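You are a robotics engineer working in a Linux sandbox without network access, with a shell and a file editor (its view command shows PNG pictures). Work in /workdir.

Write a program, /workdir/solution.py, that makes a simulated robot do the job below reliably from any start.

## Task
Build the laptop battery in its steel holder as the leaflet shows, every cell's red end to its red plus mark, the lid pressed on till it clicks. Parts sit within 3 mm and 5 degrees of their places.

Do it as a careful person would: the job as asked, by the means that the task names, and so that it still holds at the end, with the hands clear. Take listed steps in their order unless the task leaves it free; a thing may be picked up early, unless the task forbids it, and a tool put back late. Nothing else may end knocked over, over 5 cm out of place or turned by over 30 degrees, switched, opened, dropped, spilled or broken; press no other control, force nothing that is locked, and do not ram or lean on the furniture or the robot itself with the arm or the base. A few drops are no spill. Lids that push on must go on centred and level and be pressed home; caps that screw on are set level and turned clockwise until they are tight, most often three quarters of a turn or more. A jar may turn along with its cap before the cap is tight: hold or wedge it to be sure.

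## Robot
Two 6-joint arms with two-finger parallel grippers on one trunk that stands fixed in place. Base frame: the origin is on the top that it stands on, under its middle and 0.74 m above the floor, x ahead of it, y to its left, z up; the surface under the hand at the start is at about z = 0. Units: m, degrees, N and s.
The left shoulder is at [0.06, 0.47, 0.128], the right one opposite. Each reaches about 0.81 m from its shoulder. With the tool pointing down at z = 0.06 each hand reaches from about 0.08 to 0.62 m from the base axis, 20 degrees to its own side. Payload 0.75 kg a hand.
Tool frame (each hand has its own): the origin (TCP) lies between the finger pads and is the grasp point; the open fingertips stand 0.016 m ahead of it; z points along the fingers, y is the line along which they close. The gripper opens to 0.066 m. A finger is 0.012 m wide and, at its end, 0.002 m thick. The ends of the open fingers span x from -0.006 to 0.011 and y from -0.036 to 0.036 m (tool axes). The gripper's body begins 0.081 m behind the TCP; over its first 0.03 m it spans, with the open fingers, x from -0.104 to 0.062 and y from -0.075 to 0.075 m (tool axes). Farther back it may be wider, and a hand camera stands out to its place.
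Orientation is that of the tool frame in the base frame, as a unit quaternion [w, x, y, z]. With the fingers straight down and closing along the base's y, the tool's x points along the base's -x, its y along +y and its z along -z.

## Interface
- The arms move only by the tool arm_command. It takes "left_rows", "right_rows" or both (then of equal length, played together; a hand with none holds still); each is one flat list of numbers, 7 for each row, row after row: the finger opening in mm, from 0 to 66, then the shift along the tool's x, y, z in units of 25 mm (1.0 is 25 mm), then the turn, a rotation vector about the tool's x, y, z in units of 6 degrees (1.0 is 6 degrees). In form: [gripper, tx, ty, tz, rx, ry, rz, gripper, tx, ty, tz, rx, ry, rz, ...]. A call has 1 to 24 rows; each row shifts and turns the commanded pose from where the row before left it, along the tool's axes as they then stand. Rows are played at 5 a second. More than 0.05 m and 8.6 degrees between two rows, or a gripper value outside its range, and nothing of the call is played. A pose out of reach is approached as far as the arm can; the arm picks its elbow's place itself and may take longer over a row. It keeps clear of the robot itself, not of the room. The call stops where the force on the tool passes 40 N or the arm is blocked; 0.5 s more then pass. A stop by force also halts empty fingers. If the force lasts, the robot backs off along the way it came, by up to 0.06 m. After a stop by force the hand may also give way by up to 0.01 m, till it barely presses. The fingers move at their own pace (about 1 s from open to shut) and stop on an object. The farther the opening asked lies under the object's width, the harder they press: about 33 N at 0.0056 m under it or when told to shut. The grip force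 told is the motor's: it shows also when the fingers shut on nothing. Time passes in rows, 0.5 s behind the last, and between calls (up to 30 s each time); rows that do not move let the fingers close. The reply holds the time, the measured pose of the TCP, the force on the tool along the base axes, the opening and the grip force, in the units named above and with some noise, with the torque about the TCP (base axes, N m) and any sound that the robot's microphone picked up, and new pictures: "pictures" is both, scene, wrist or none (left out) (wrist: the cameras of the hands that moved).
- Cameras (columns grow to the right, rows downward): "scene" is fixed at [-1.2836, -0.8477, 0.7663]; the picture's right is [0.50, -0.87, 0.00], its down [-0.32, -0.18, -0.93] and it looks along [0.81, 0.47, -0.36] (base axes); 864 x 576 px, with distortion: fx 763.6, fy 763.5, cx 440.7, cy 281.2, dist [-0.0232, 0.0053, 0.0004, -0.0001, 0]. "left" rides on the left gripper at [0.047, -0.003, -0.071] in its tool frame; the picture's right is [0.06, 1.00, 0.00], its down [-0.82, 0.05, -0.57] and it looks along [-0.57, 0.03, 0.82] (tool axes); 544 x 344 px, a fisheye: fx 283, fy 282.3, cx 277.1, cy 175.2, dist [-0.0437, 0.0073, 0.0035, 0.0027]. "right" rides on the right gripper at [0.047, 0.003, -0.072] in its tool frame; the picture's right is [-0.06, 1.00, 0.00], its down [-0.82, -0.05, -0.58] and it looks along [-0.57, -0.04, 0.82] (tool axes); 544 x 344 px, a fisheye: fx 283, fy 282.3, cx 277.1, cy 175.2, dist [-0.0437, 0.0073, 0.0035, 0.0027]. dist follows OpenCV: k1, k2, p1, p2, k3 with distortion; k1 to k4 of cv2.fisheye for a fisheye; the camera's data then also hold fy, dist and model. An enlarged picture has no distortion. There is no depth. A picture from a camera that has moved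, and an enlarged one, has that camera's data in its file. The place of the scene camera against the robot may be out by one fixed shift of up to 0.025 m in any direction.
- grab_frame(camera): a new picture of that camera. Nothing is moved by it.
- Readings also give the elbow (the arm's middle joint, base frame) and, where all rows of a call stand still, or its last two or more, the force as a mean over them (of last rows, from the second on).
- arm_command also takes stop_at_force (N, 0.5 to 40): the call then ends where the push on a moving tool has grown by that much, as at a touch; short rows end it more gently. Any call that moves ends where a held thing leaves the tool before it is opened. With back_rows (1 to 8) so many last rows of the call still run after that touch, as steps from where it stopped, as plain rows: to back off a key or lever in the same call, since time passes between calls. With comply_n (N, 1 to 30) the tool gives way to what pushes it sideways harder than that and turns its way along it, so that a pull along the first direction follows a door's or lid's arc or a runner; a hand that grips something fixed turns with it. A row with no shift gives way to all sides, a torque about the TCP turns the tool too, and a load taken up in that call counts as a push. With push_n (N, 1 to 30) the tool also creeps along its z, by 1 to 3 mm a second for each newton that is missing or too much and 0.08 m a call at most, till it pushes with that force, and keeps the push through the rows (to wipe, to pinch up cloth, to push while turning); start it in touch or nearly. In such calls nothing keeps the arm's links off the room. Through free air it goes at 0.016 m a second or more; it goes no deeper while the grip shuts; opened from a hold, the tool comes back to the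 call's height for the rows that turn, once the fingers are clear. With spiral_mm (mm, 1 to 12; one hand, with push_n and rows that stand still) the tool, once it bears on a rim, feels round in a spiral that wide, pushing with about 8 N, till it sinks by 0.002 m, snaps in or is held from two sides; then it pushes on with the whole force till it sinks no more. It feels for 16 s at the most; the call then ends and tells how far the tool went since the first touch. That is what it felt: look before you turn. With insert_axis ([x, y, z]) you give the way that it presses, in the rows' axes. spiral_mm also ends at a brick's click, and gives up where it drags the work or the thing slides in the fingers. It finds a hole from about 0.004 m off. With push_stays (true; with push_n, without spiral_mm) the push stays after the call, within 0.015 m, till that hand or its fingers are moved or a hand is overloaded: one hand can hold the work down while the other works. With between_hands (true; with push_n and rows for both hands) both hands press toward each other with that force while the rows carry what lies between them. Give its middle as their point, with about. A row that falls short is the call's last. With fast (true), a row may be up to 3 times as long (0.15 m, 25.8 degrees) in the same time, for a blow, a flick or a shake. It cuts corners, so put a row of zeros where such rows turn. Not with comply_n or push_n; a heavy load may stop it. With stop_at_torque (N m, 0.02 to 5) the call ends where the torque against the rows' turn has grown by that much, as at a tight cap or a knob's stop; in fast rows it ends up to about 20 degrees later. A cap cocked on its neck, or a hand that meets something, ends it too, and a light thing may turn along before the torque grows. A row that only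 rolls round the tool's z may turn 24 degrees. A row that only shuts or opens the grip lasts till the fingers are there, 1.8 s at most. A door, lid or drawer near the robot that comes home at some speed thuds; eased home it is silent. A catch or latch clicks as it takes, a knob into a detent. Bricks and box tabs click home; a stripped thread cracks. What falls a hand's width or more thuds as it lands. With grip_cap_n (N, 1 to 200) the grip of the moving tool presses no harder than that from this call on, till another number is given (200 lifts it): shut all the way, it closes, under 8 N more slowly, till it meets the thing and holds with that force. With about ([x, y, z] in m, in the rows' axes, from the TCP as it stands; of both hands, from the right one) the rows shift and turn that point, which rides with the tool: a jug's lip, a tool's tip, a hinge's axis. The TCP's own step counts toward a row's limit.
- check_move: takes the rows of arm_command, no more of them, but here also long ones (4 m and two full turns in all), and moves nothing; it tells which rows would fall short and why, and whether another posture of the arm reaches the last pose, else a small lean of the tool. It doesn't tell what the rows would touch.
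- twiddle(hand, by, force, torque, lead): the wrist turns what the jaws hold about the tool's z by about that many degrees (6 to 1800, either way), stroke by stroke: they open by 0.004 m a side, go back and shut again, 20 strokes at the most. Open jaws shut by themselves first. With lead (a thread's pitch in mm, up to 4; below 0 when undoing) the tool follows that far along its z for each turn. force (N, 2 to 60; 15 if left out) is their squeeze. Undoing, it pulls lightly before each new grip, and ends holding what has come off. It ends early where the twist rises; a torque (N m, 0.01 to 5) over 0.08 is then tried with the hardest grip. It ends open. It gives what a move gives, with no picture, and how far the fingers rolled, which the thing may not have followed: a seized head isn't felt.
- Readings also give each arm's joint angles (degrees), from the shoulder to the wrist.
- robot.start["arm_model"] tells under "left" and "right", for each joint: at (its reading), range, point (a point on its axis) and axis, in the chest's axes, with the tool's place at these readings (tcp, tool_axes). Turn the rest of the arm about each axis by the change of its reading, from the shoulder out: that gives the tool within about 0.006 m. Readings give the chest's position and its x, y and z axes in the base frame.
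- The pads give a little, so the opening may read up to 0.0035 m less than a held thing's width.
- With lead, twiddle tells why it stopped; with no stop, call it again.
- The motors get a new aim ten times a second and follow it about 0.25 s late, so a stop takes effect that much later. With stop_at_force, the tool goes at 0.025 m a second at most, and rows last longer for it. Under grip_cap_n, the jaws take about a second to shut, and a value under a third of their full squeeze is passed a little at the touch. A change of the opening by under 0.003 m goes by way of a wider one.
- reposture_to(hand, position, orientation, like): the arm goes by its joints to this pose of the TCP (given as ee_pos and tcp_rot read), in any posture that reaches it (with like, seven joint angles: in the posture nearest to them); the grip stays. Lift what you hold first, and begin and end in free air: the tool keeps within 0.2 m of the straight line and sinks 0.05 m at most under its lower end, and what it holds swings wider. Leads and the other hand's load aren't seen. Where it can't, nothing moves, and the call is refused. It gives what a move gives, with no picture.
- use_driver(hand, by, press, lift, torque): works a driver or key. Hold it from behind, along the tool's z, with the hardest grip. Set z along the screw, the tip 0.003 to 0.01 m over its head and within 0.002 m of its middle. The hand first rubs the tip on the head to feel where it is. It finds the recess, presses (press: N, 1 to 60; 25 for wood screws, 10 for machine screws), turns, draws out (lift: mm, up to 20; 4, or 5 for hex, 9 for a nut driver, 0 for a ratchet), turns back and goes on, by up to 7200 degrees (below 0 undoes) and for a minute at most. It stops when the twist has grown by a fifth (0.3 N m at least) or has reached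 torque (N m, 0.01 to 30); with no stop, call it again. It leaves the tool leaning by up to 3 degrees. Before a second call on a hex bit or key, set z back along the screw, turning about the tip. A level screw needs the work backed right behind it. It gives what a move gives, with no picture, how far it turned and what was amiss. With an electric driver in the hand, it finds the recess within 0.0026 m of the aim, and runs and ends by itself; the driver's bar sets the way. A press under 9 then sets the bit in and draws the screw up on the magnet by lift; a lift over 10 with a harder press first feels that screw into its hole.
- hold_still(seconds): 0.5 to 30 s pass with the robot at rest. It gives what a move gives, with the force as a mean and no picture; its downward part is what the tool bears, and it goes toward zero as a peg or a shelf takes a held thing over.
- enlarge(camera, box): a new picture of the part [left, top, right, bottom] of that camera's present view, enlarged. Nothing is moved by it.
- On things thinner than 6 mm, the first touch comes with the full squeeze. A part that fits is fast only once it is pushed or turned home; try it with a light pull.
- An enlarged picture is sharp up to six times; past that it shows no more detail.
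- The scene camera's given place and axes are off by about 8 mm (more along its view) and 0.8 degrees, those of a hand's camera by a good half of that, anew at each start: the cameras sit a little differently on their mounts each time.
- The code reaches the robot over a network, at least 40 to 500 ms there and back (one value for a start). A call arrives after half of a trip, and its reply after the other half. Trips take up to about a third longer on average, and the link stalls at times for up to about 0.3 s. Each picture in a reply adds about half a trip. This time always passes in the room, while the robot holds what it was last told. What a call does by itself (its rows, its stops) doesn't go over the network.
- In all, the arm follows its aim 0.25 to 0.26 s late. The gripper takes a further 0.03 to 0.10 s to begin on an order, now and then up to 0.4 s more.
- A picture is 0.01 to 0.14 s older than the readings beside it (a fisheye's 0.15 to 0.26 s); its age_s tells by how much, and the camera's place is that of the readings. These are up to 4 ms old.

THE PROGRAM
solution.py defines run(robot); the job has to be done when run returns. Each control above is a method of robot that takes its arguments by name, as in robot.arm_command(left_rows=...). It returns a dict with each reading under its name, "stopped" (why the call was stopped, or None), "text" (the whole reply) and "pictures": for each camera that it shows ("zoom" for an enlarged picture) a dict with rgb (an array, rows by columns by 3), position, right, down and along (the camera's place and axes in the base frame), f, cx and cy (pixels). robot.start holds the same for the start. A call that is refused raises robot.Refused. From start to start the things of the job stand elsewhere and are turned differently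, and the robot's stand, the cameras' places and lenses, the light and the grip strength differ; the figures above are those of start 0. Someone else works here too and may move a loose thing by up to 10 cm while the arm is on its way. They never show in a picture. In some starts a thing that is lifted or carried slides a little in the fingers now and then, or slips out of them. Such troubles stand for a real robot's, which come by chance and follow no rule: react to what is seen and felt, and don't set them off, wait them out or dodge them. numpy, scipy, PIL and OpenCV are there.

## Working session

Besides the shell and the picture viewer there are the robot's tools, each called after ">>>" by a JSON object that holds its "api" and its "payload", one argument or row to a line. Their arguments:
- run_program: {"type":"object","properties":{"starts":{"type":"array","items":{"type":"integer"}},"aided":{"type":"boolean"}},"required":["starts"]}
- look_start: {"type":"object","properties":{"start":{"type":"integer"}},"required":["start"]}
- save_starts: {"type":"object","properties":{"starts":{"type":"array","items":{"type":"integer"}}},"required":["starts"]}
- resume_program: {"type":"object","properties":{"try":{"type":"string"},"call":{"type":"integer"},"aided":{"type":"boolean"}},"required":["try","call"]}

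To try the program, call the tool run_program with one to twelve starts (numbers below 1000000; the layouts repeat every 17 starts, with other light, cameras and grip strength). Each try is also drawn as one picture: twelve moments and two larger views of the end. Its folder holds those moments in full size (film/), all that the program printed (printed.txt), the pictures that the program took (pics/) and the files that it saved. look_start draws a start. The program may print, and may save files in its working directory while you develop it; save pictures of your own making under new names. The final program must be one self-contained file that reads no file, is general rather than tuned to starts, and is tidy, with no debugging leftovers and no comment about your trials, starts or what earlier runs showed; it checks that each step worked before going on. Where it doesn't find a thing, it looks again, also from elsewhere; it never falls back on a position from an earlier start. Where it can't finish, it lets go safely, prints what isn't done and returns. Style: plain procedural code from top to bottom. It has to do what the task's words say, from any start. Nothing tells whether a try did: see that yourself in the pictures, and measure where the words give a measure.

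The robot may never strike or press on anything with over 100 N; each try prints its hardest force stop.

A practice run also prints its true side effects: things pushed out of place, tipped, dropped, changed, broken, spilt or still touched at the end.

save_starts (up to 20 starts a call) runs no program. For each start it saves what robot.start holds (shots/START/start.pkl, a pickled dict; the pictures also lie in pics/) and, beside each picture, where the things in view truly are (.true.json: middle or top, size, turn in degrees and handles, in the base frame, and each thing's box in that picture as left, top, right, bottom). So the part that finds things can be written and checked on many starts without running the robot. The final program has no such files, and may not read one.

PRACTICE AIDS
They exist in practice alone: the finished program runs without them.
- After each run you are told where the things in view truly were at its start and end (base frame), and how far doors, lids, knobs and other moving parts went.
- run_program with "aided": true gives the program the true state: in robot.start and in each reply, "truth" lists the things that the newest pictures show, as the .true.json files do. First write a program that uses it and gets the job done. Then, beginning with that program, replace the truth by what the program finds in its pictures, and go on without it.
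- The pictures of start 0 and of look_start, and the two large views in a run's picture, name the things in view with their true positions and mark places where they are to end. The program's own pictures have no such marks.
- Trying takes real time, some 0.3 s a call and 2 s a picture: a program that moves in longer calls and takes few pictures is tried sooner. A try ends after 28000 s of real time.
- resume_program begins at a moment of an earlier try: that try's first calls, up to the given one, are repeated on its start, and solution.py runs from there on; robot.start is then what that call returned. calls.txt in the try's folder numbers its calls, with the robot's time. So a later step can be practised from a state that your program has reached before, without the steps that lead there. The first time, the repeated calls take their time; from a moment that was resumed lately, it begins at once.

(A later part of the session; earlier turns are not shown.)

```bash
cd /workdir; cat src/e_task.py
```

```text
# ---------------------------------------------------------------- taking a part

# For each kind: the hand's pose on it; the width held; the openings to take it and to let it go; the height over its
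# seat at which it enters; the push that shows that it has landed; the width of the enlargements; how it may move in
# the fingers and how it may lie in its seat (a doubt and a search for each).
GRIPS = {"shell": {"hand": pose(z=3), "width": 55.3, "open": 66, "free": 66, "mouth": 8, "force": 6.5, "zoom": 0,
                   "slip": ((3, 0.2, 1.5, 1, 4, 1), (8, 0, 0, 0, 8, 0)), "play": ((2, 2, 2, 3, 2, 1), (3, 3, 4, 0, 0, 0))},
         "plate": {"hand": pose(z=10.5, yaw=90), "width": 3.6, "open": 16, "free": 30, "mouth": 10, "force": 3, "zoom": 190,
                   "slip": ((0.2, 3, 1, 2, 0.7, 0.7), (0, 9, 0, 0, 0, 0)), "play": ((1, 2, 2, 4, 4, 1), (3, 3, 4, 0, 0, 0))},
         "board": {"hand": pose(0, 2.4, 11.2), "width": 6.4, "open": 18, "free": 22, "mouth": 10, "force": 3.5, "zoom": 190,
                   "slip": ((3, 0.2, 1, 1, 0.05, 1), (8, 0, 0, 0, 0, 0)), "play": ((2, 1, 2, 4, 1, 1), (3, 2, 4, 0, 0, 0))},
         "cell": {"hand": pose(z=-4.5), "width": 18, "open": 25, "free": 21.5, "mouth": 0, "force": 6, "zoom": 190,
                  "slip": ((3, 0.2, 1.5, 0.01, 4, 1), (8, 0, 0, 0, 8, 0)), "play": ((0.02, 1, 4, 0.01, 8, 1), (0, 2, 7, 0, 12, 0))},
         "lid": {"hand": pose(z=3.5), "width": 59, "open": 66, "free": 66, "mouth": 8, "force": 3, "zoom": 0,
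                 "slip": ((3, 0.2, 1.5, 1, 4, 1), (8, 0, 0, 0, 8, 0)), "play": ((2, 2, 2, 3, 2, 1), (3, 3, 4, 0, 0, 0))}}


def facing(arm, frame):
    """No turn or a half turn, whichever makes a hand lined up with the frame look away from its shoulder."""
    return pose(yaw=180 * (frame[1, 0] * arm["sign"] > 0))


def choose_grip(arm, name):
    """The hand's pose on the part and the roll about the part's x that keeps the hand clear of the robot; None if none does."""
    grip, things = GRIPS[kind(name)]["hand"], arm["things"]
    grip = grip @ (pose(yaw=180 * (things["holder"][0, 1] < 0)) if kind(name) == "plate" else facing(arm, things["holder"]))
    by_shoulder = from_shoulder(arm, things[name]) < 200
    if kind(name) != "cell" and not by_shoulder:
        return grip, 0
    away = outward(arm, things[name][:3, 3]) if by_shoulder else unit(things[name][:3, 3] * (1, 1, 0))
    for lean in (0, 7, 14, 20) if kind(name) == "cell" else (0,):
        roll = -lean * np.sign(away @ things[name][:3, 1])
        part, shallower = pose(*-6 * away) @ things[name] @ pose(roll=roll), pose(z=lean / 7) @ grip
        if in_reach(arm, route(arm, part @ pose(z=35) @ shallower) + [part @ shallower]):
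            return shallower, roll
    return None


def draw_nearer(arm, name):
    """Draws a part, or the rack that it is in, a little away from the arm's foot."""
    things = arm["things"]
    if from_shoulder(arm, things[name]) > 200:
        raise RuntimeError(f"{name} is out of reach")
    middle, way = things[name][:3, 3], outward(arm, things[name][:3, 3])
    axis = things[name][:3, int(kind(name) == "cell")]
    spot = middle + 75 * axis * np.sign(axis @ way) + (0, 0, {"cell": -9, "lid": 14}.get(kind(name), 2))
    if name in RACKED and "rack" in things:
        spot = moved(things["rack"], (-68, 0, 5))
    drag(arm, spot, way, np.clip(172 - from_shoulder(arm, things[name]), 20, 32))


def roll_free(arm, name):
    """Rolls a cell that lies against something a little toward the open table."""
    things = arm["things"]
    middle, across = things[name][:3, 3], level(things[name])[:3, 1]
    away = things["holder"][:3, 3] - middle
    for other in {"holder", "lid", "rack"} & set(things):
        local, body = moved(inv(things[other]), middle), SHAPES[other][0]["points"]
        gap = local - np.clip(local, body.min(0), body.max(0))
        if norm(gap) < 22:
            away = things[other][:3, :3] @ gap
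    way = across * np.sign(across @ away)
    drag(arm, middle - 2 * way + (0, 0, 9), way, 18)


def holds(arm):
    width = GRIPS[kind(arm["held"])]["width"]
    return width - 2.4 < 1000 * reading(arm, "opening") < width + 1.5


def draw_out(arm):
    """Slides a long part out from under the arm's foot, just above the table."""
    hand = hand_pose(arm)
    for shift in range(0, 100, 5):
        shoulder = moved(inv(hand @ pose(shift)), arm["shoulder"])
        if norm(np.maximum(np.abs(shoulder[:2]) - (109, 30), 0)) > 125:
            break
    if shift:
        go(arm, hand @ pose(6, 0, 14, pitch=-3), hand @ pose(shift + 3, 0, 14, pitch=-3), stride=8)


def is_near(first, second, distance):
    return norm(first[:3, 3] - second[:3, 3]) < distance


def pick(arm, name, grip, roll):
    spec, things = GRIPS[kind(name)], arm["things"]
    group = [other for other in RACKED if "rack" in things and other in things and is_near(things[other], things["rack"] @ RACKED[other], 10)]
    group = ["rack"] + group if name in group else [name]
    tilt = 0.4 if things[name][2, 2] > 0.9995 else 4
    tilts = (0.01 if kind(name) == "cell" else tilt, tilt)
    arm["opening"] = max(spec["open"], 45)
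    travel(arm, things[name] @ pose(roll=roll) @ pose(z=55) @ grip)
    if measure(look(arm), things, group, (8, 8, 3, *tilts, 4), (15, 15, 0, 0, 0, 6)) < 0.55:
        raise RuntimeError(f"{name} is not where it was seen")
    go(arm, things[name] @ pose(roll=roll) @ pose(z=24) @ grip)
    view = look(arm, spec["zoom"] and 210, things[name][:3, 3])
    if measure(view, things, group, (2, 2, 2, *tilts, 1), (3, 3, 0, 0, 0, 0)) < 0.55:
        raise RuntimeError(f"{name} is not where it was seen")
    if name == "board":
        measure(view, things, [name], (2, 1, 0.5, 1, 0.1, 1), (5, 0, 0, 0, 0, 0))
    on_holder = is_near(things[name], seat_of(arm, name), 15)
    arm["opening"] = min(spec["open"], spec["free"]) if on_holder else spec["open"]
    part = things[name] @ pose(roll=roll)
    height = glide(arm, part @ grip, part[:3, 2], force=4)
    ease(arm, 1.5)
    if kind(name) == "cell" and height + grip[2, 3] > 0.5 and not on_holder:
        rise(arm, 25)
        roll_free(arm, name)
        raise RuntimeError(f"the fingers do not get round {name}")
    if on_holder:
        set_opening(arm, 0, grip_cap_n=3)
    set_opening(arm, 0, grip_cap_n=200)
    arm["held"], arm["grasp"], arm["taken at"] = name, inv(grip) @ pose(z=-height), hand_pose(arm)
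    if not holds(arm):
        raise RuntimeError(f"{name} was not gripped")
    if spec["width"] > 50:
        draw_out(arm)
    rise(arm, 15)


def arm_for(arms, name):
    """The arm that holds the part or is nearest to it; if neither knows where it is, they look for it."""
    for arm in list(arms):
        if not any(name in other["things"] for other in arms):
            make_room(arms, arm)
            take_stock(arm)
    seeing = [arm for arm in arms if name in arm["things"]]
    if not seeing:
        raise RuntimeError(f"{name} was not found")
    make_room(arms, max(seeing, key=lambda arm: (arm["held"] == name, arm["things"][name][1, 3] * arm["sign"] + 150 * (arm is arms[0]))))
    return arms[0]


def make_room(arms, arm):
    """Parks the other arm, and puts this one first in the list."""
    arms.sort(key=lambda other: other is not arm)
    park(arms[1])


# ---------------------------------------------------------------- building a part in

def off_seat(arm, name):
    return to_twist(inv(seat_of(arm, name)) @ arm["things"][name])


def over_seat(arm, height):
    """The hand's pose with the held part that high over its seat; in the front row the finger must land on the wall."""
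    ahead = 1.0 if SEATS[arm["held"]][1, 3] == FRONT_ROW else 0.0
    return seat_of(arm, arm["held"]) @ pose(0, -ahead, height) @ inv(arm["grasp"])


def look_at_held(arm, zoom=True):
    """Corrects how the held part lies in the fingers, and gives the view."""
    name = arm["held"]
    view = look(arm, zoom and GRIPS[kind(name)]["zoom"], moved(hand_pose(arm), (-15, 0, -5)))
    held = {name: view["hand"] @ arm["grasp"]}
    measure(view, held, [name], *GRIPS[kind(name)]["slip"], least=0.2)
    arm["things"][name], arm["grasp"] = held[name], inv(view["hand"]) @ held[name]
    if not holds(arm):
        raise RuntimeError(f"{name} has slipped out of the fingers")
    return view


def bring(arm):
    """Carries the held part to its seat, and follows the holder if it has been moved.

    A wide part hides the holder, so the camera looks from beside it; that only tells whether it still stands there.
    """
    wide, followed = GRIPS[kind(arm["held"])]["width"] > 50, False
    for _ in range(3):
        holder, shell = arm["things"]["holder"], arm["shell"]
        beside = pose(70 if holder[0, 3] < 180 else -70, 75 * arm["sign"]) if wide else np.eye(4)
        travel(arm, beside @ over_seat(arm, 48))
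        if see_holder(arm, look_at_held(arm, zoom=False), 14):
            if wide and not followed and is_near(holder, arm["things"]["holder"], 5):
                arm["things"]["holder"], arm["shell"] = holder, shell
            return
        arm["things"]["holder"], followed = find_holder(arm)[0], True
    raise RuntimeError("the holder is not where it was seen")


def lower(arm, slack):
    """Lowers the held part into its seat; tells whether it went in, but for the slack."""
    name = arm["held"]
    spec = GRIPS[kind(name)]
    go(arm, over_seat(arm, 34 if kind(name) == "cell" else 27), stride=10)
    view = look_at_held(arm)
    if spec["width"] < 50:
        see_holder(arm, view)
    if name == "lid":
        # It centres itself from just over the rim; in the fingers it would jolt the shell and tip the plates.
        glide(arm, over_seat(arm, 0), mouth=spec["mouth"] + 1, force=spec["force"], beyond=-spec["mouth"])
        set_opening(arm, spec["free"])
        return True
    height = glide(arm, over_seat(arm, 0), mouth=spec["mouth"], force=spec["force"], beyond=3)
    if kind(name) != "cell":
        return height < slack
    look_at_held(arm)
    off = off_seat(arm, name)
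    print(name, "held", off.round(1))
    return off[2] < 8 + slack and abs(off[4]) < 12


def open_fingers(arm):
    """Opens the fingers round the held part; if they wedge between walls, it first takes the part a little higher."""
    opening = GRIPS[kind(arm["held"])]["free"]
    ease(arm, 1.5)
    for _ in range(3):
        set_opening(arm, opening, grip_cap_n=200)
        if 1000 * reading(arm, "opening") > opening - 1.3:
            return
        set_opening(arm, 0)
        slide(arm, np.array([0, 0, 1.0]), 2, 0.55)
    set_opening(arm, opening)


def let_go(arm):
    open_fingers(arm)
    arm["held"] = None
    rise(arm, 25)


def inspect(arm, name):
    """Looks slantwise at the part just let go; tells whether it sits in its seat, and gives the view."""
    things = arm["things"]
    arm["opening"] = 66
    go(arm, put_at(hand_pose(arm), seat_of(arm, name)[:3, 3] * (1, 1, 0) + (0, 0, 58)) @ pose(-5 if kind(name) == "plate" else -45))
    things[name] = seat_of(arm, name)
    view = look(arm, GRIPS[kind(name)]["zoom"] and 220, things[name][:3, 3])
    see_holder(arm, view, 3)
    things[name] = seat_of(arm, name)
    score = measure(view, things, [name], *GRIPS[kind(name)]["play"])
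    points = np.vstack([body["points"] for body in SHAPES[kind(name)]])
    raised = (moved(inv(seat_of(arm, name)) @ things[name], points) - points)[:, 2].max()
    off = off_seat(arm, name)
    print(name, "seated", round(score, 2), off.round(1), round(raised, 1))
    if score < 0.45:
        raise RuntimeError(f"{name} is not in its seat")
    return raised < 3.3 and (kind(name) != "cell" or abs(off[4]) < 2.5), view


def build_in(arms, name):
    for _ in range(6):
        arm = arm_for(arms, name)
        if not arm["held"]:
            grip = choose_grip(arm, name)
            if not grip:
                draw_nearer(arm, name)
                take_stock(arm)
                continue
            if GRIPS[kind(name)]["width"] > 50:
                view_holder(arm, -67 * facing(arm, arm["things"]["holder"])[0, 0])
            pick(arm, name, *grip)
        bring(arm)
        # A part that has slid down in the fingers lands early, so the slack grows from try to try.
        for slack in (2.4, 3, 3.6, 4.2, 4.8, 5.4):
            if lower(arm, slack):
                break
            ease(arm)
            rise(arm, 30)
        else:
            raise RuntimeError(f"{name} does not go in")
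        let_go(arm)
        seated, view = inspect(arm, name)
        if seated:
            arm["built"].append(name)
            return view
    raise RuntimeError(f"{name} does not sit in its seat")


# ---------------------------------------------------------------- setting parts upright and closing the lid

PLATES = ("plate 1", "plate 2")
LEAN = 0.8  # how far the top of an upright plate may seem to be from over its slot


def lean_of(arm, view, name):
    """How far the bright top of a plate is from over its slot, along the holder's x; zero if the view does not show it well."""
    picture, frame = view["pictures"][0], inv(view["camera"]) @ seat_of(arm, name)
    xs, width = np.arange(-8, 8, 0.1), 38
    points = moved(frame, corners(xs, range(-16, 17), (16.45,)))
    pixels = project(picture, points)
    free = (in_picture(picture, pixels) & (cast(view["others"], unit(points))[1] == "")).reshape(len(xs), -1).all(0)
    if free.sum() < 6 or abs(inv(frame)[0, 3]) > 105:
        return 0.0
    whiteness = np.median(sample(picture["rgb"], pixels.reshape(len(xs), -1, 2)).min(2)[:, free], 1)
    rise = gaussian_filter1d(whiteness, 2, order=1)
    lean = xs[np.argmax(rise[:-width] - rise[width:]) + width // 2]
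    print(name, "lean", lean)
    return lean


def straighten(arms, name):
    """Pushes a leaning plate upright with the edge of one finger, between the rows of cells; tells whether it had to."""
    arm = arms[0]
    turn = facing(arm, arm["things"]["holder"])
    for count in range(4):
        lean = lean_of(arm, view_holder(arm, SEATS[name][0, 3] + 20 * turn[0, 0], 220, SEATS[name][:3, 3]), name)
        if abs(lean) < LEAN:
            return count > 0
        side, seat = np.sign(lean), seat_of(arm, name)
        start = seat @ pose(17 * side, 34.5, 13.5) @ turn
        go(arm, pose(z=22) @ start)
        glide(arm, start, force=3)
        ease(arm)
        for _ in range(30):
            gap = side * moved(inv(seat), hand_pose(arm)[:3, 3])[0] - 7.5
            if gap < 3.5:
                view = look(arm)
                if gap < -1.5 or see_holder(arm, view) and side * lean_of(arm, view, name) < 0.5:
                    break
            inch(arm, start, -side * seat[:3, 0], 1.5 if gap > 4.5 else 0.6)
        go(arm, seat @ pose(24 * side, 34.5, 17) @ turn, stride=4)
        rise(arm, 20)
    raise RuntimeError(f"{name} does not stay upright")


def board_lean(arm):
    """How many degrees the board leans to the rear, from where its connector is against the shell's wall."""
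    view = view_holder(arm, 0, 100, (0, 22, 28))
    things = dict(arm["things"], board=seat_of(arm, "board") @ pose(y=0.8))
    if measure(view, things, ["board"], (2, 1, 0.01, 0.01, 0.01, 0.3), (3, 0, 0, 0, 0, 0)) < SHOWN:
        raise RuntimeError("the board is not in its slot")
    return ((inv(things["shell"]) @ things["board"])[1, 3] - 19.73) / 0.16


def right_board(arms):
    """Tips a leaning board toward the cells with one finger, which levers its foot to the back of the slot, and eases it back."""
    arm = arms[0]
    for count in range(8):
        lean = board_lean(arm)
        print("board", "lean", lean)
        if lean < 1.2 + count / 4:
            return
        shell = arm["things"]["shell"]
        glide(arm, shell @ pose(0, -2.5, 16) @ facing(arm, shell), force=3)
        ease(arm, 3)
        slide(arm, -shell[:3, 1], 9 + moved(inv(arm["things"]["holder"]), hand_pose(arm)[:3, 3])[1])
        print("board", "pushed", moved(inv(arm["things"]["holder"]), hand_pose(arm)[:3, 3]).round(1))
        go(arm, pose(*16 * shell[:3, 1] + (0, 0, 2)) @ hand_pose(arm), stride=0.35)
        rise(arm, 20)
    raise RuntimeError("the board does not stay upright")


def set_upright(arms):
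    """Sets the board and the plates upright, till one round finds nothing to do."""
    for _ in range(4):
        right_board(arms)
        if not any([straighten(arms, name) for name in PLATES]):
            return
    raise RuntimeError("the plates do not stay upright")


def press_lid(arms):
    """Presses on the lid with the shut fingers till it snaps; the push leans so that the soft arm does not drag it."""
    arm = arms[0]
    for x in (0, 45, -45):
        arm["opening"] = 0
        spot = seat_of(arm, "lid") @ pose(x, 0, 15) @ facing(arm, arm["things"]["holder"])
        travel(arm, pose(z=25) @ spot)
        glide(arm, spot, force=2.5, beyond=4)
        way = unit((0, 0, -1) - 0.5 * outward(arm, spot[:3, 3]))
        snapped = any(press(arm, way, force) for force in (10, 19, 24, 30))
        for force in (8, 1):
            press(arm, way, force)
        slide(arm, -way, 3)
        rise(arm, 20)
        if snapped:
            if not inspect(arm, "lid")[0]:
                raise RuntimeError("the lid does not sit level")
            return
    raise RuntimeError("the lid has not clicked")


# ---------------------------------------------------------------- the job

def back_off(arm):
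    """After a trouble: opens fingers that have lost their part, lifts the hand and forgets the loose things."""
    if arm["held"] and not holds(arm):
        set_opening(arm, GRIPS[kind(arm["held"])]["free"])
        arm["held"] = None
    if hand_pose(arm)[2, 3] < 50:
        rise(arm, 25)
    if not arm["held"]:
        arm["things"] = {name: place for name, place in arm["things"].items() if name in arm["built"] + ["holder"]}


def attempt(step, arms, *details):
    """Does a step of the job, and starts it again after a trouble."""
    for left in reversed(range(6)):
        try:
            return step(arms, *details)
        except (RuntimeError, arms[0]["robot"].Refused) as trouble:
            print("trouble", trouble)
            back_off(arms[0])
            if not left:
                raise


def get_ready(arms, arm):
    make_room(arms, arm)
    calibrate(arm)
    take_stock(arm)


def clear_away(arm):
    """Puts back what the hand still holds, and takes the hand out of the way."""
    if arm["held"]:
        travel(arm, pose(z=30) @ arm["taken at"])
        glide(arm, arm["taken at"], force=3)
        let_go(arm)
    arm["opening"] = 66
    park(arm)


def run(robot):
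    built = []
    arms = [new_arm(robot, side, built) for side in ("left", "right")]
    try:
        for arm in arms:
            go(arm, pose(220, 330 * arm["sign"], 210), pose(220, 330 * arm["sign"], 200, -90 * arm["sign"]))
        for arm in list(arms):
            attempt(get_ready, arms, arm)
        for name in SEATS:
            if name == "lid":
                attempt(set_upright, arms)
            view = attempt(build_in, arms, name)
            for plate in [plate for plate in PLATES if plate in built and name != "lid" and abs(lean_of(arms[0], view, plate)) > LEAN]:
                attempt(straighten, arms, plate)
        attempt(press_lid, arms)
        print("The battery is built and its lid has clicked.")
    except (RuntimeError, robot.Refused) as trouble:
        print(f"Stopped, as {trouble}. Not done:", ", ".join([name for name in SEATS if name not in built] + ["pressing the lid on"]))
    for arm in arms:
        try:
            clear_away(arm)
        except (RuntimeError, robot.Refused) as trouble:
            print(f"The {arm['side']} hand is not clear: {trouble}")
```

```bash
cd /workdir; cat src/z_dev.py src/e11.py src/mk.py src/ed.py src/sm.py; grep -v "TEXT\|measure\|match" runs/034_start42/dev.txt | head -70
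```

```text
# ---- development only ----
import pickle as _pickle, re as _re, time as _time, traceback as _tb
np.set_printoptions(precision=2,suppress=True,linewidth=200)
_D={'n':0}
def _say(*a):
    if 'txt' in _D: print(_D['n'],*a,file=_D['txt'],flush=True)
def _strip(x):
    if isinstance(x,dict): return {k:_strip(v) for k,v in x.items() if k not in('rgb','robot')}
    if isinstance(x,(list,tuple)): return type(x)(_strip(v) for v in x)
    return x
def _put(x): _pickle.dump(_strip(x),_D['log']); _D['log'].flush()
class _Rec:
    def __init__(s,robot):
        s._r=robot; s.start=robot.start; s.Refused=robot.Refused; _put(('start',{},robot.start))
    def __getattr__(s,n):
        f=getattr(s._r,n)
        def call(**k):
            _D['n']+=1
            if _D['n']>1700: raise ValueError('too long')
            try: r=f(**k)
            except s.Refused as e:
                _say('REFUSED',n,e); raise
            for c,p in r.get('pictures',{}).items(): p['file']='%03d_%s.png'%(_D['n'],c)
            x=[l for l in r['text'].split('\n') if not _re.match('left_|right_|chest|time_s|right joints allow|left joints allow|stops so far',l)]
            if x and n not in('enlarge','grab_frame','check_move'): _say('TEXT',r['stopped'],' | '.join(x)[:400])
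            if 'truth' in r: _D['truth']=r['truth']
            _put((n,k,r)); return r
        return call
def _wrap(name,after,before=None):
    f=globals()[name]
    def g(*a,**k):
        b=before(*a,**k) if before else None; t=_time.process_time(); out=f(*a,**k); after(out,b,_time.process_time()-t,*a,**k); return out
    globals()[name]=g
def _m(out,b,t,view,things,names,doubt,*spans,riders=(),least=0):
    _put(('measure',dict(n=_D['n'],view=view,things=b,names=list(names),doubt=doubt,spans=spans,riders=list(riders),after=dict(things)),out))
    _say('measure',names[0],len(names),'%.2f'%out,to_twist(inv(b[names[0]])@things[names[0]]).round(1),'%.1fs'%t)
def _note():
    if 'job' in _D: _put(('note',_D['job'],None))
def _state(about):
    T=_D.get('truth',[]); sh=[x for x in T if 'holder' in x['name']]; w=str(about).split()[0] if about else ''
    if not sh: return ''
    S=pose(*1000*np.array(sh[0]['centre']),sh[0]['yaw']); out=[]
    for x in T:
        p=moved(inv(S),1000*np.array(x['centre']))
        if w in x['name'] and about in SEATS and norm(p[:2]-SEATS[about][:2,3])<14: out.append('(%.0f,%.0f,z%.0f,t%d)'%(*(p[:2]-SEATS[about][:2,3]),1000*x['centre'][2],x['tilt']))
    return ' '.join(out)
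def _all(tag): _say(tag,' '.join(n[:2]+_state(n) for n in SEATS))
_print=print
def print(*a,**k):
    if 'file' in k: _print(*a,**k)
    else: _say('PRINT',*[round(x,2) if isinstance(x,float) else x for x in a],'|',_state(a[0] if a and isinstance(a[0],str) else '')); _D.get('loud') and _print(*a)
_run=run
def run(robot):
    _D['log']=open('log.pkl','wb'); _D['txt']=open('dev.txt','w')
    _wrap('measure',_m,lambda view,things,*a,**k:dict(things))
    _wrap('match',lambda out,b,t,views,shape,h,tints,*a:(_put(('match',dict(views=views,args=(h,tints)+a),out)),_say('match',tints,[(round(float(s),2),int(p[0,3]),int(p[1,3]),int(yaw_of(p))) for s,p in out],'%.1fs'%t)))
    _wrap('calibrate',lambda out,b,t,arm:(_say('calibrate',arm['errors'],to_twist(arm['eye']@inv(b)),to_twist(arm['things']['holder']),'%.1fs'%t),_put(('arm',arm,None))),lambda arm:arm['eye'])
    _wrap('slide',lambda out,b,t,arm,way,*a:_say('slide',_D['n']-b[0],'steps',(hand_pose(arm)-b[1])[:3,3].round(1),reading(arm,'contact_force')),lambda arm,*a:(_D['n'],hand_pose(arm)))
    _wrap('new_arm',lambda out,*a:(_D.setdefault('job',[]).append(out),_put(('arm',out,None))))
    _wrap('drag',lambda *a:None,lambda arm,*a:_say('PRINT drag',*a))
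    _wrap('press_lid',lambda *a:None,lambda *a:_all('before press'))
    _wrap('set_upright',lambda *a:_all('upright'))
    _wrap('glide',lambda out,b,t,arm,goal,*a,**k:(_put(('glide',dict(arm=arm,goal=goal,n0=b,n=_D['n']),out)),_say('glide',_D['n']-b,'steps h=%.1f'%out,to_twist(inv(goal)@hand_pose(arm)).round(1),reading(arm,'contact_force'))),lambda *a,**k:_D['n'])
    _wrap('set_opening',lambda out,b,t,arm,*a,**k:_say('opening',a,1000*reading(arm,'opening'),reading(arm,'grip_force')))
    _wrap('pick',lambda *a,**k:None,lambda arm,name,g,roll:_say('== pick',name,arm['side'],'roll',roll,'d=%d'%from_shoulder(arm,arm['things'][name]),'t=',arm['reply']['time_s']))
    for _n in ('choose_grip','pick','bring','park','lower','inspect','straighten','right_board','back_off','take_stock','press_lid'): _wrap(_n,lambda *a,**k:_note(),lambda *a,**k:_note())
    try: _run(_Rec(robot))
    except Exception: _say(_tb.format_exc()); _print('CRASH')
    _all('END')
def _run(robot):
    arms=_job(robot); a,b=arms; 
    a['opening']=17; travel(a,pose(z=80)@hub(a))
    az=np.degrees(np.arctan2(*outward(a,np.array([170,80*a['sign'],0]))[1::-1]))
    for side in (1,-1):
        G=pose(170,80*a['sign'],120,az,-90)@pose(yaw=90*side)
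        swing(a,G); _say('J',reading(a,'joint angles'),joints_at(a,read_pose(a)),to_twist(inv(G)@hand_pose(a)),reading(a,'contact_force'))
        a['opening']=17; v=look(a); H=a['things']['holder']; th={'holder':H,'shell':a['things']['shell']}
        measure(v,th,['holder','shell'],(10,10,10,3,3,3),(12,12,12,0,0,0))
        true=H@inv(th['holder'])@v['hand']; _say('ERR',(true-v['hand'])[:3,3],to_twist(inv(v['hand'])@true))
        inb=b['things']['holder']@inv(H)@true
        for yaw in (90,-90):
            b['opening']=18
            T=lambda d,z: pose(*moved(inb,(-d,0,2))+(0,0,z),az+yaw)
            travel(b,T(22,60)); look(b,200,inb[:3,3])
            for d in (22,30,42):
                flat=[float(x) for r in rows_through(b,[T(d,30),T(d,2)],1000,90) for x in r]
                _say('CHK',side,yaw,d,robot.check_move(**{b['side']+'_rows':flat})['text'][:300])
            try:
                go(b,T(22,26)); glide(b,T(22,2),force=3)
            except RuntimeError as e: _say(e)
            look(b,200,inb[:3,3]); look(a,200,hand_pose(a)[:3,3]); rise(b,50)
        park(b)
    swing(a,pose(z=80)@hub(a)); _say('J',reading(a,'joint angles'))
# usage: mk.py RUN CALL exp.py  -> dev solution with the state at that call embedded as ARMS, THINGS
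from v import *
import base64, subprocess
L=load(sys.argv[1]); n=int(sys.argv[2]); arms={}; things={}; c=-1; job=None
for t,k,r in L:
    if t=='arm': arms[k['side']]=k
    elif t=='glide': arms[k['arm']['side']]=k['arm']; last=k['arm']['side']
    elif t=='measure': things=k['after']
    elif t=='note': job=k; last=None
    elif t!='match':
        c+=1
        if c>n: break
def plain(x):
    if isinstance(x,np.ndarray): return 'np.array(%r)'%x.tolist()
    if isinstance(x,dict): return '{'+','.join('%r:%s'%(k,plain(v)) for k,v in x.items() if k!='reply')+'}'
    if isinstance(x,list): return '['+','.join(map(plain,x))+']'
    if isinstance(x,np.generic): return repr(x.item())
    return repr(x)
open('_state.py','w').write('\nARMS=%s\nTHINGS=%s\nJOB=%s\nLAST=%r\n'%(plain(arms),plain(things),plain(job),last)+'''
def _arms(robot):
    for a in ARMS.values(): a.update(robot=robot,reply=robot.start); _put(('arm',a,None))
    return ARMS
def _job(robot):
    built=JOB[0]['built']; _D['job']=JOB
    for a in JOB:
        if a['side']==LAST: a.update(ARMS[LAST])
        a.update(robot=robot,reply=robot.start,built=built); _put(('arm',a,None))
    JOB.sort(key=lambda a:hand_pose(a)[2,3])
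    return JOB
def _all(tag): _say(tag,' '.join(n[:2]+_state(n) for n in SEATS))
def _truth(arm,name):
    return [((1000*np.array(x['centre'])).round().tolist(),x['yaw'],x['tilt']) for x in arm['reply'].get('truth',[]) if name in x['name']]
''')
subprocess.run(['./build.sh','z_dev.py','_state.py']+sys.argv[3:])
import re
def sub(f,a,b):
    s=open(f).read(); assert s.count(a)==1,(f,a,s.count(a)); open(f,'w').write(s.replace(a,b))
def fn(f,name,b):
    s=open(f).read(); m=re.search(r'^def %s\(.*?(?=^def |^# ---|^[A-Z]+ = |\Z)'%name,s,re.S|re.M); open(f,'w').write(s[:m.start()]+(b.strip('\n')+'\n\n\n' if b else '')+s[m.end():])
import sys,glob,re
for d in sorted(glob.glob('/workdir/runs/%03d_*'%int(sys.argv[1])),key=lambda d:int(d.split('start')[1])):
    L=open(d+'/dev.txt').read().split('\n'); out=[]; last=None; part=''; picks={}
    for l in L:
        m=re.match(r'(\d+) == pick (.*) (left|right)',l)
        if m: part=m[2]; picks[part]=picks.get(part,0)+1
        m=re.match(r'(\d+) PRINT (trouble|Stopped|The \w+ hand) (.*) \|',l)
        if m:
            if m[3]==last: out[-1]+='*'
            else: out.append('%s[%s]%s'%(m[1],part,m[3][:38]))
            last=m[3]
        if 'Traceback' in l: out.append('CRASH')
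    def tl(tag):
        x=[l for l in L if re.match(r'\d+ '+tag,l)]
        return ''.join(re.findall(r'(?:pl|bo)\([^)]*,t(\d+)\)',x[-1]) and [t+',' for t in re.findall(r'(?:pl|bo)\([^)]*,t(\d+)\)',x[-1])]) if x else '-'
    ok=any('lid has clicked' in l for l in L)
    print(d.split('start')[1],'DONE' if ok else 'FAIL','tilts',tl('upright'),tl('before press'),tl('END'),'repicks',{k:v for k,v in picks.items() if v>1},'|','; '.join(out))
2 J [ 74.7  11.6   0.  154.4   1.6 -74.6 -88.8] [ 74.64 -67.21 143.16   1.43 -74.65 -88.74] [-2.62  2.79 -0.44  0.38  0.37 -0.18] [0.3 1.3 0.7]
3 ERR [ 1.17  2.79 -1.22] [-0.36  1.18 -3.02  0.79 -0.86  0.27]
8 CHK 1 90 22 every row is in reach
9 CHK 1 90 30 every row is in reach
10 CHK 1 90 42 every row is in reach
20 the hand cannot get there
32 CHK 1 -90 22 every row is in reach
33 CHK 1 -90 30 every row is in reach
34 CHK 1 -90 42 every row is in reach
38 the hand cannot get there
47 J [ 73.8  11.7   0.  154.7  -0.1 -74.5  90.8] [ 73.83 -67.19 143.52  -0.09 -74.4   90.89] [-2.19 -5.68  1.41 -1.    0.29  0.55] [ 0.3 -0.7  0.2]
48 ERR [-1.67  3.73 -2.46] [-2.63 -2.39 -3.19 -0.56 -0.44  0.28]
53 CHK -1 90 22 every row is in reach
54 CHK -1 90 30 every row is in reach
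55 CHK -1 90 42 every row is in reach
67 glide 11 steps h=-2.3 [ 0.2 -0.4 -2.3 -0.9  0.3 -0.1] [ 2.1 -6.3  1.1]
78 CHK -1 -90 22 every row is in reach
79 CHK -1 -90 30 every row is in reach
80 CHK -1 -90 42 every row is in reach
90 glide 9 steps h=-1.7 [-0.5  0.2 -1.7  1.3  0.2  0.1] [ 1.2 -6.1  0.8]
98 J [ 68.7 -14.1   0.  118.8   0.6  78.2 -19.8]
98 END sh(0,-1,z18,t0) pl pl bo ce ce ce ce ce ce li
```

```bash
cd /workdir; grep "TEXT" runs/034_start42/dev.txt | cut -c1-330 | head -20; ls runs/034_start42 runs/034_start42/pics | head -60; cat src/raw.py src/v.py
```

```text
20 TEXT None left hand out of reach, approached as far as the arm can: row 1 (row 1: the arm is stretched; short by 0.003 m and 0.0 degrees)
38 TEXT None left hand out of reach, approached as far as the arm can: row 1 (row 1: the arm is stretched; short by 0.004 m and 0.0 degrees)
runs/034_start42:
calls.txt
dev.txt
film
film.png
log.pkl
pics
printed.txt
solution.py

runs/034_start42/pics:
133_right.json
133_right.png
136_right.json
136_right.png
140_left.json
140_left.png
142_zoom.json
142_zoom.png
157_left.json
157_left.png
158_zoom.json
158_zoom.png
159_right.json
159_right.png
160_zoom.json
160_zoom.png
167_left.json
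167_left.png
168_zoom.json
168_zoom.png
177_left.json
177_left.png
178_zoom.json
178_zoom.png
179_right.json
179_right.png
180_zoom.json
180_zoom.png
187_right.json
187_right.png
191_left.json
191_left.png
192_zoom.json
192_zoom.png
209_left.json
209_left.png
210_zoom.json
210_zoom.png
211_right.json
211_right.png
212_zoom.json
212_zoom.png
218_left.json
218_left.png
219_zoom.json
219_zoom.png
233_left.json
233_left.png
234_zoom.json
from v import *
ims=[]
for a in sys.argv[1:]:
    if ':' in a: run=a; L=load(run)
    else:
        for f in sorted(f for f in FILES[run] if f.startswith(f'{int(a.rstrip("z")):03d}_') and (not a.endswith('z') or 'zoom' in f)):
            ims.append(bright(cv2.imread(rundir(run)+'/pics/'+FILES[run][f])[...,::-1],f'{run} {a}'))
ims.sort(key=lambda i:i.shape[0]); sheet(ims,min(3,len(ims)))
import os; os.environ['OMP_NUM_THREADS']=os.environ['OPENBLAS_NUM_THREADS']='1'
from main import *
import main, pickle, sys, glob
np.set_printoptions(precision=2,suppress=True,linewidth=200)
def rundir(run):
    a,b=run.split(':'); return f'/workdir/runs/{int(a):03d}_start{b}'
def load(run):
    out=[]
    with open(rundir(run)+'/log.pkl','rb') as f:
        while True:
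            try: out.append(pickle.load(f))
            except (EOFError,pickle.UnpicklingError): break
    files=sorted((os.path.basename(f) for f in glob.glob(rundir(run)+'/pics/*.png')),key=lambda f:int(f.split('_')[0]))
    mine=[p['file'] for t,k,r in calls(out)[1:] for p in r.get('pictures',{}).values()]
    FILES[run]={}
    for cam in ('left','right','zoom','scene'):
        m=[f for f in mine if cam in f]; g=[f for f in files if cam in f]
        FILES[run].update(zip(m,g[len(g)-len(m):]))
    return out
FILES={}
def calls(L): return [l for l in L if l[0] not in('measure','match','arm','glide','note')]
def fill(run,view):
    for p in view['pictures']: p['rgb']=cv2.imread(rundir(run)+'/pics/'+FILES[run][p['file']])[...,::-1].copy()
    return view
def sheet(ims,cols,out='m1.png',scale=1):
    w=max(i.shape[1] for i in ims); rows=[]
    for k in range(0,len(ims),cols):
        g=ims[k:k+cols]; W=np.zeros((max(i.shape[0] for i in g),w*cols,3),np.uint8)
        for j,i in enumerate(g): W[:i.shape[0],j*w:j*w+i.shape[1]]=i
        rows.append(W)
    W=np.vstack(rows)
    if scale!=1: W=cv2.resize(W,None,fx=scale,fy=scale,interpolation=cv2.INTER_AREA if scale<1 else cv2.INTER_CUBIC)
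    cv2.imwrite('/workdir/pics/'+out,W[...,::-1])
def bright(rgb,label):
    im=np.ascontiguousarray((255*(rgb/255)**.65).astype(np.uint8)); cv2.putText(im,label,(3,14),0,.5,(255,255,0),1,cv2.LINE_AA); return im
def overlay(im,p,view,things,names):
    lens=inv(view['camera']); others=view['others']+[(lens@things[n],SHAPES[kind(n)]) for n in things if n not in names]
    b=outline(p,lens,[(things[n],SHAPES[kind(n)]) for n in names],others)
    if len(b['points'])<2: return
    find_edges(b,4); ok=(b['clear']>.2)&(norm(b['edges']-b['pixels'],axis=1)<1.6)
    for q,o in zip(b['pixels'],ok): cv2.circle(im,tuple(np.round(q*16).astype(int)),12,(0,255,0) if o else (255,0,255),-1,cv2.LINE_AA,4)
def images(run,ns,L=None):
    L=L or load(run); ims=[]
    for n in ns:
        for f in sorted(f for f in FILES[run] if f.startswith(f'{n:03d}_')):
            im=bright(cv2.imread(rundir(run)+'/pics/'+FILES[run][f])[...,::-1],f'{run} {n}'); done=set()
            for t,k,r in L[::-1]:
                if t=='measure':
                    for p in k['view']['pictures']:
                        if p['file']==os.path.basename(f) and not set(k['names'])<=done:
                            if not done: things=k['after']
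                            fill(run,k['view']); overlay(im,p,k['view'],things,[m for m in k['names'] if m not in done and m in things]); done|=set(k['names'])
            ims.append(im)
    return ims
if __name__=='__main__':
    ims=[]
    for a in sys.argv[1:]:
        if ':' in a: run=a; L=load(run)
        elif '-' in a: ims+=images(run,range(int(a.split('-')[0]),int(a.split('-')[1])+1),L)
        else: ims+=images(run,[int(a)],L)
    ims.sort(key=lambda i:i.shape[0]); sheet(ims,min(3,len(ims)))
```

```bash
cd /workdir/src; python3 -W ignore raw.py 34:42 48 51 52 68 69 70 71 91 92
```

```text
(no output)
```

View /workdir/pics/m1.png

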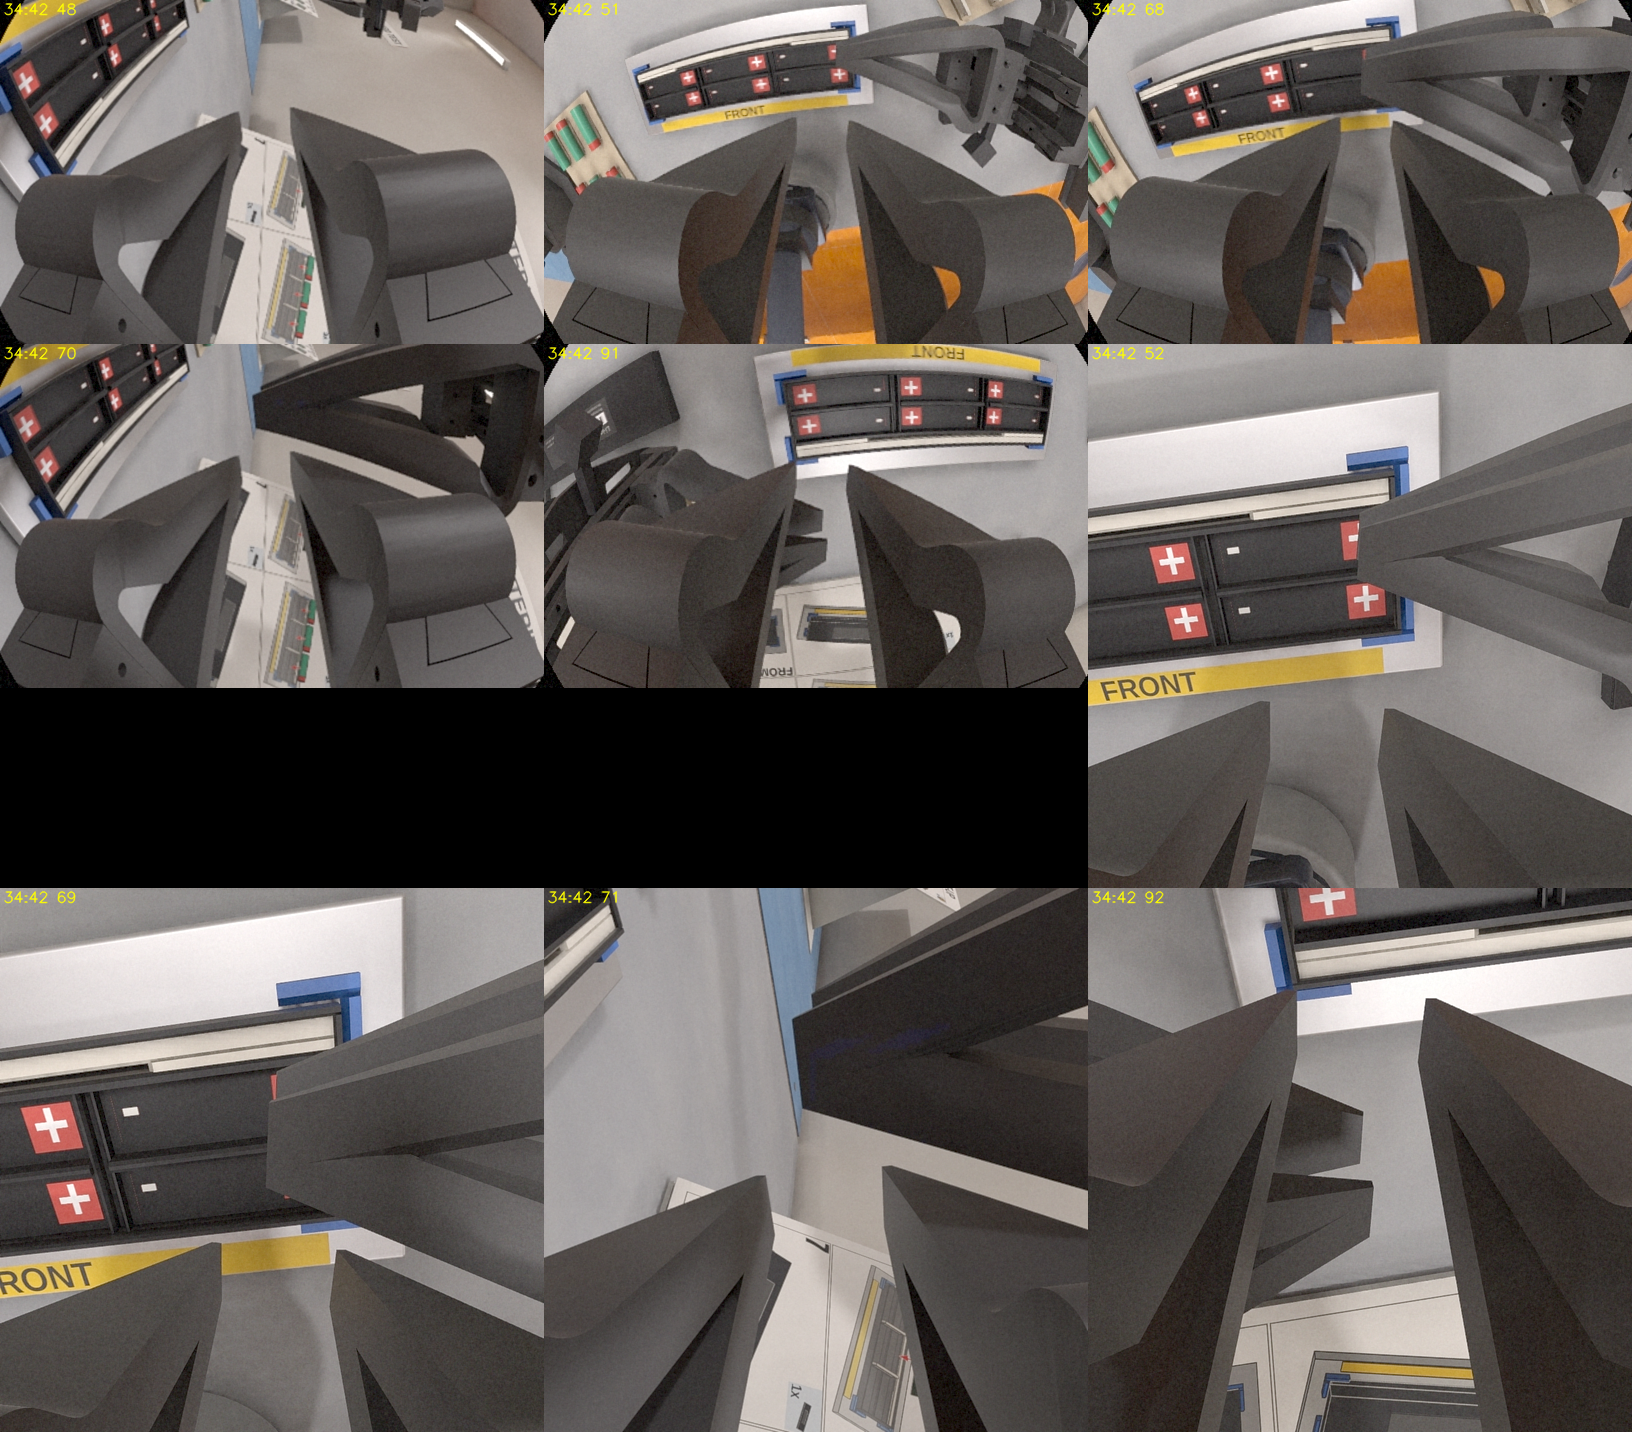

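View /workdir/runs/034_start42/film.png

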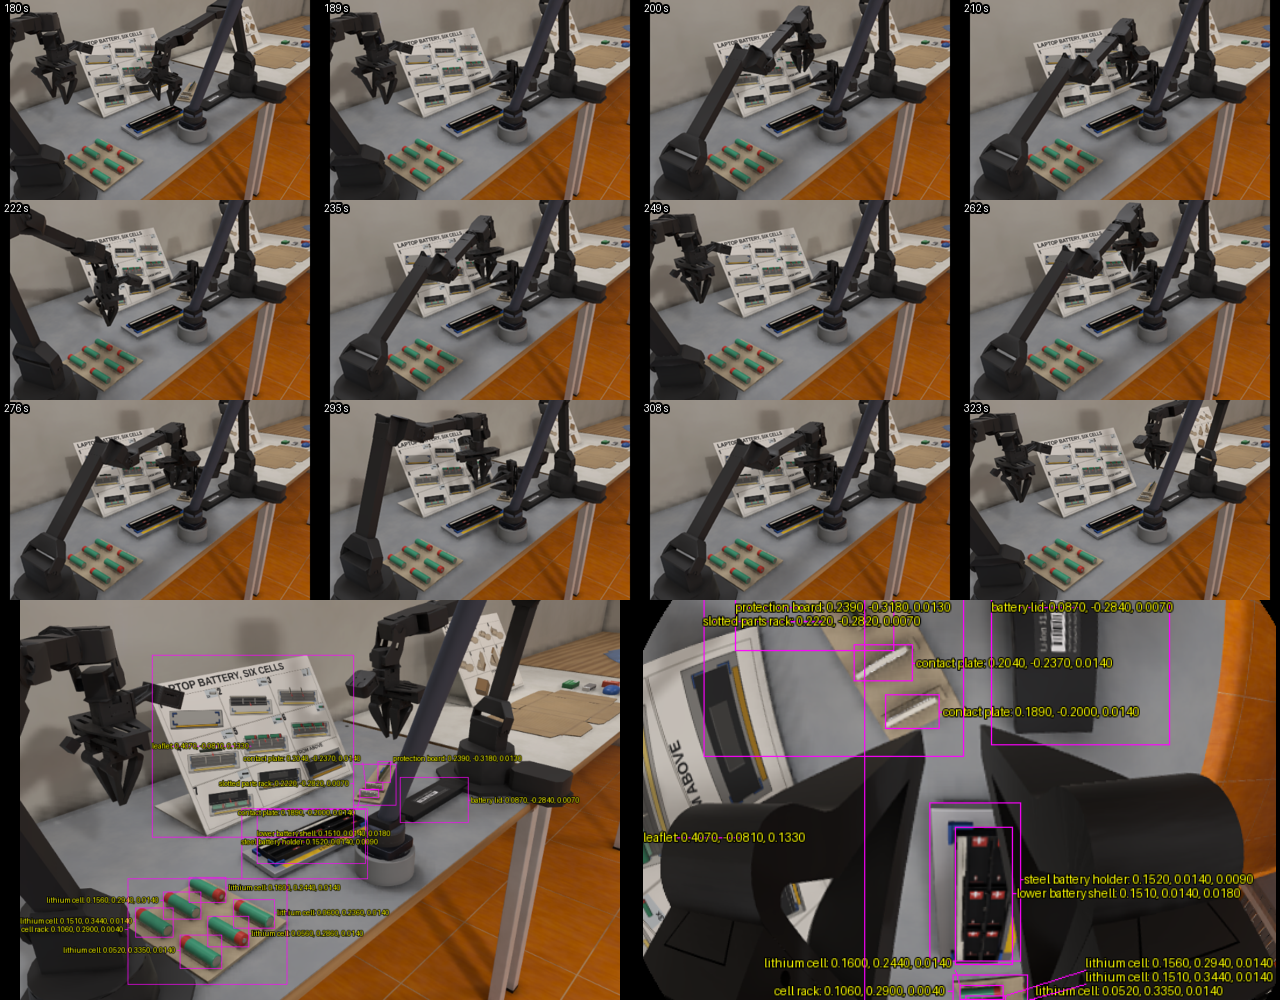

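```bash
cd /workdir/src; cat nv.py e10.py dr.py; python3 -W ignore dr.py 32 30 28 27 26 25 24 2>&1 | tail -30; python3 -W ignore nv.py 33:42 close 1
```

```text
from v import *
def notes(run,key):
    return [k for t,k,r in load(run) if t=='note' and isinstance(k,dict) and key in k]
if __name__=='__main__':
    run=sys.argv[1]; N=notes(run,sys.argv[2])[::int(sys.argv[3])][:12]
    sheet([bright(fill(run,k['view'])['pictures'][-1]['rgb'],str(i)) for i,k in enumerate(N)],4,scale=.75)
def _tp(arm,word):
    return [x for x in _D['truth'] if word in x['name']]
def _views(arm,p):
    arm['opening']=66
    for dx,dy,z in ((0,0,120),(50,-30,120),(-40,10,120)):
        travel(arm,pose(max(p[0]+dx,125 if abs(p[1])<170 else 0),p[1]+dy,z,-90*arm['sign'],10)); v=look(arm,280,np.r_[p[:2],0]); _put(('note',dict(view=v,truth=_D['truth'],drop=p,things=dict(arm['things'])),None))
def _run(robot):
    arms=_job(robot); arm=arms[0]; rng=np.random.default_rng(SEED); H=arm['things']['holder']; R=arm['things']['rack']
    spots=[]
    for name in ('plate 1','plate 2','board'):
        try:
            pick(arm,name,*choose_grip(arm,name))
            if rng.random()<.5:
                u=rng.random(); travel(arm,put_at(over_seat(arm,48),u*over_seat(arm,48)[:3,3]+(1-u)*np.r_[hand_pose(arm)[:2,3],70]))
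        except RuntimeError as e: _say(e)
        p=hand_pose(arm)[:3,3]; set_opening(arm,20); arm['held']=None; rise(arm,30); _views(arm,p)
    for k in range(12):
        word='board' if k%3==2 else 'plate'
        try:
            travel(arm,pose(200,-150*-arm['sign'],190,-90*arm['sign'],10)); look(arm)
            T=_tp(arm,word); x=T[k%len(T)]; c=1000*np.array(x['centre']); _say('TR',x['name'],c,x['yaw'],x['tilt'],x['size'])
            yaw=x['yaw']+(90 if word=='plate' else 0); yaw=(yaw+90*arm['sign']+90)%180-90-90*arm['sign']
            g=pose(c[0],c[1],c[2]-2,yaw); arm['opening']=45; travel(arm,pose(z=45)@g); v=look(arm,200,c); _put(('note',dict(view=v,truth=_D['truth'],close=word,things=dict(arm['things'])),None))
            arm['opening']=32; go(arm,pose(z=22)@g); h=glide(arm,g,force=2.5,beyond=4); ease(arm,0); set_opening(arm,0); rise(arm,20); _say('HELD',word,h,reading(arm,'opening'))
            v=look(arm,200,moved(hand_pose(arm),(-15,0,-5))); _put(('note',dict(view=v,truth=_D['truth'],held=word),None))
            u=rng.choice([0,0,rng.random(),rng.random(),1]); p=u*moved(H,(rng.uniform(-40,40),0,70))+(1-u)*moved(R,(rng.uniform(-90,40),0,40 if u==0 else 70))
            travel(arm,pose(*p,rng.choice([0,90])+rng.normal()*15,0,rng.choice([-35,35]))); set_opening(arm,40); rise(arm,30); _views(arm,p)
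        except (RuntimeError,robot.Refused,ZeroDivisionError) as e: _say(e); rise(arm,20)
from v import *
for d in sorted(sum((glob.glob('/workdir/runs/%03d_*'%int(a)) for a in sys.argv[1:]),[])):
    run='%d:%s'%(int(os.path.basename(d)[:3]),d.split('start')[1]); C=calls(load(run)); tg=None
    for n,(t,k,r) in enumerate(C):
        if t!='arm_command': continue
        side='left' if 'left_rows' in k else 'right'
        if k.get('grip_cap_n')==200 and k[side+'_rows'][0]==0: tg=r; 
        if r['stopped'] and 'held' in r['stopped']:
            print(run,n,'w%.1f'%(1000*tg[side+'_opening']),r['stopped'][:18],'of',len(k[side+'_rows'])//7,'dt %.1f'%(r['time_s']-tg['time_s']),(1000*(np.array(r[side+'_ee_pos'])-tg[side+'_ee_pos'])).round(),'op',r[side+'_opening'],r[side+'_grip_force'],r.get('heard'))
26:17 660 w17.1 stopped in row 7 ( of 7 dt 2.3 [ 1. -4. 26.] op 0.0 24.2 None
26:19 567 w17.1 stopped in row 1 ( of 24 dt 3.5 [ 1. -2. 26.] op 0.0 25.9 None
26:19 674 w17.1 stopped in row 24  of 24 dt 7.9 [ -40. -175.   62.] op 0.0 25.6 None
26:20 80 w53.9 stopped in row 6 ( of 12 dt 10.9 [207. 185.  54.] op 0.0 0.1 None
26:22 80 w53.9 stopped in row 11  of 11 dt 3.0 [-1. 52. 11.] op 0.0 23.0 None
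26:22 141 w53.9 stopped in row 2 ( of 2 dt 39.6 [106. 307.  21.] op 0.0064 2.4 None
26:22 435 w2.6 stopped in row 4 ( of 4 dt 110.6 [-92. 230.  58.] op 0.0 25.6 None
26:27 304 w17.1 stopped in row 1 ( of 6 dt 9.3 [  26. -172.   63.] op 0.0 20.8 None
26:28 420 w16.9 stopped in row 10  of 24 dt 4.8 [ 15. -23.  64.] op 0.0 22.4 None
26:28 455 w15.9 stopped in row 5 ( of 7 dt 1.6 [ 0. -2.  9.] op 0.0 21.9 None
26:28 492 w16.1 stopped in row 5 ( of 7 dt 1.7 [ 0. -1.  9.] op 0.0 21.8 None
30:22 560 w17.1 stopped in row 8 ( of 24 dt 4.6 [ 90. -47.  67.] op 0.0 25.7 None
32:38 77 w53.8 stopped in row 6 ( of 6 dt 2.9 [-2. 23. 13.] op 0.0 14.7 None
32:38 169 w2.7 stopped in row 19  of 19 dt 6.8 [-74. 274.  63.] op 0.0 17.0 None
32:40 478 w16.9 stopped in row 1 ( of 24 dt 3.0 [ 1. -3. 27.] op 0.0 25.5 None
32:41 511 w17.1 stopped in row 7 ( of 7 dt 2.8 [-0. -1. 17.] op 0.0 26.1 None
32:42 247 w5.4 stopped in row 15  of 24 dt 5.6 [-75. 125.  58.] op 0.0 16.3 None
```

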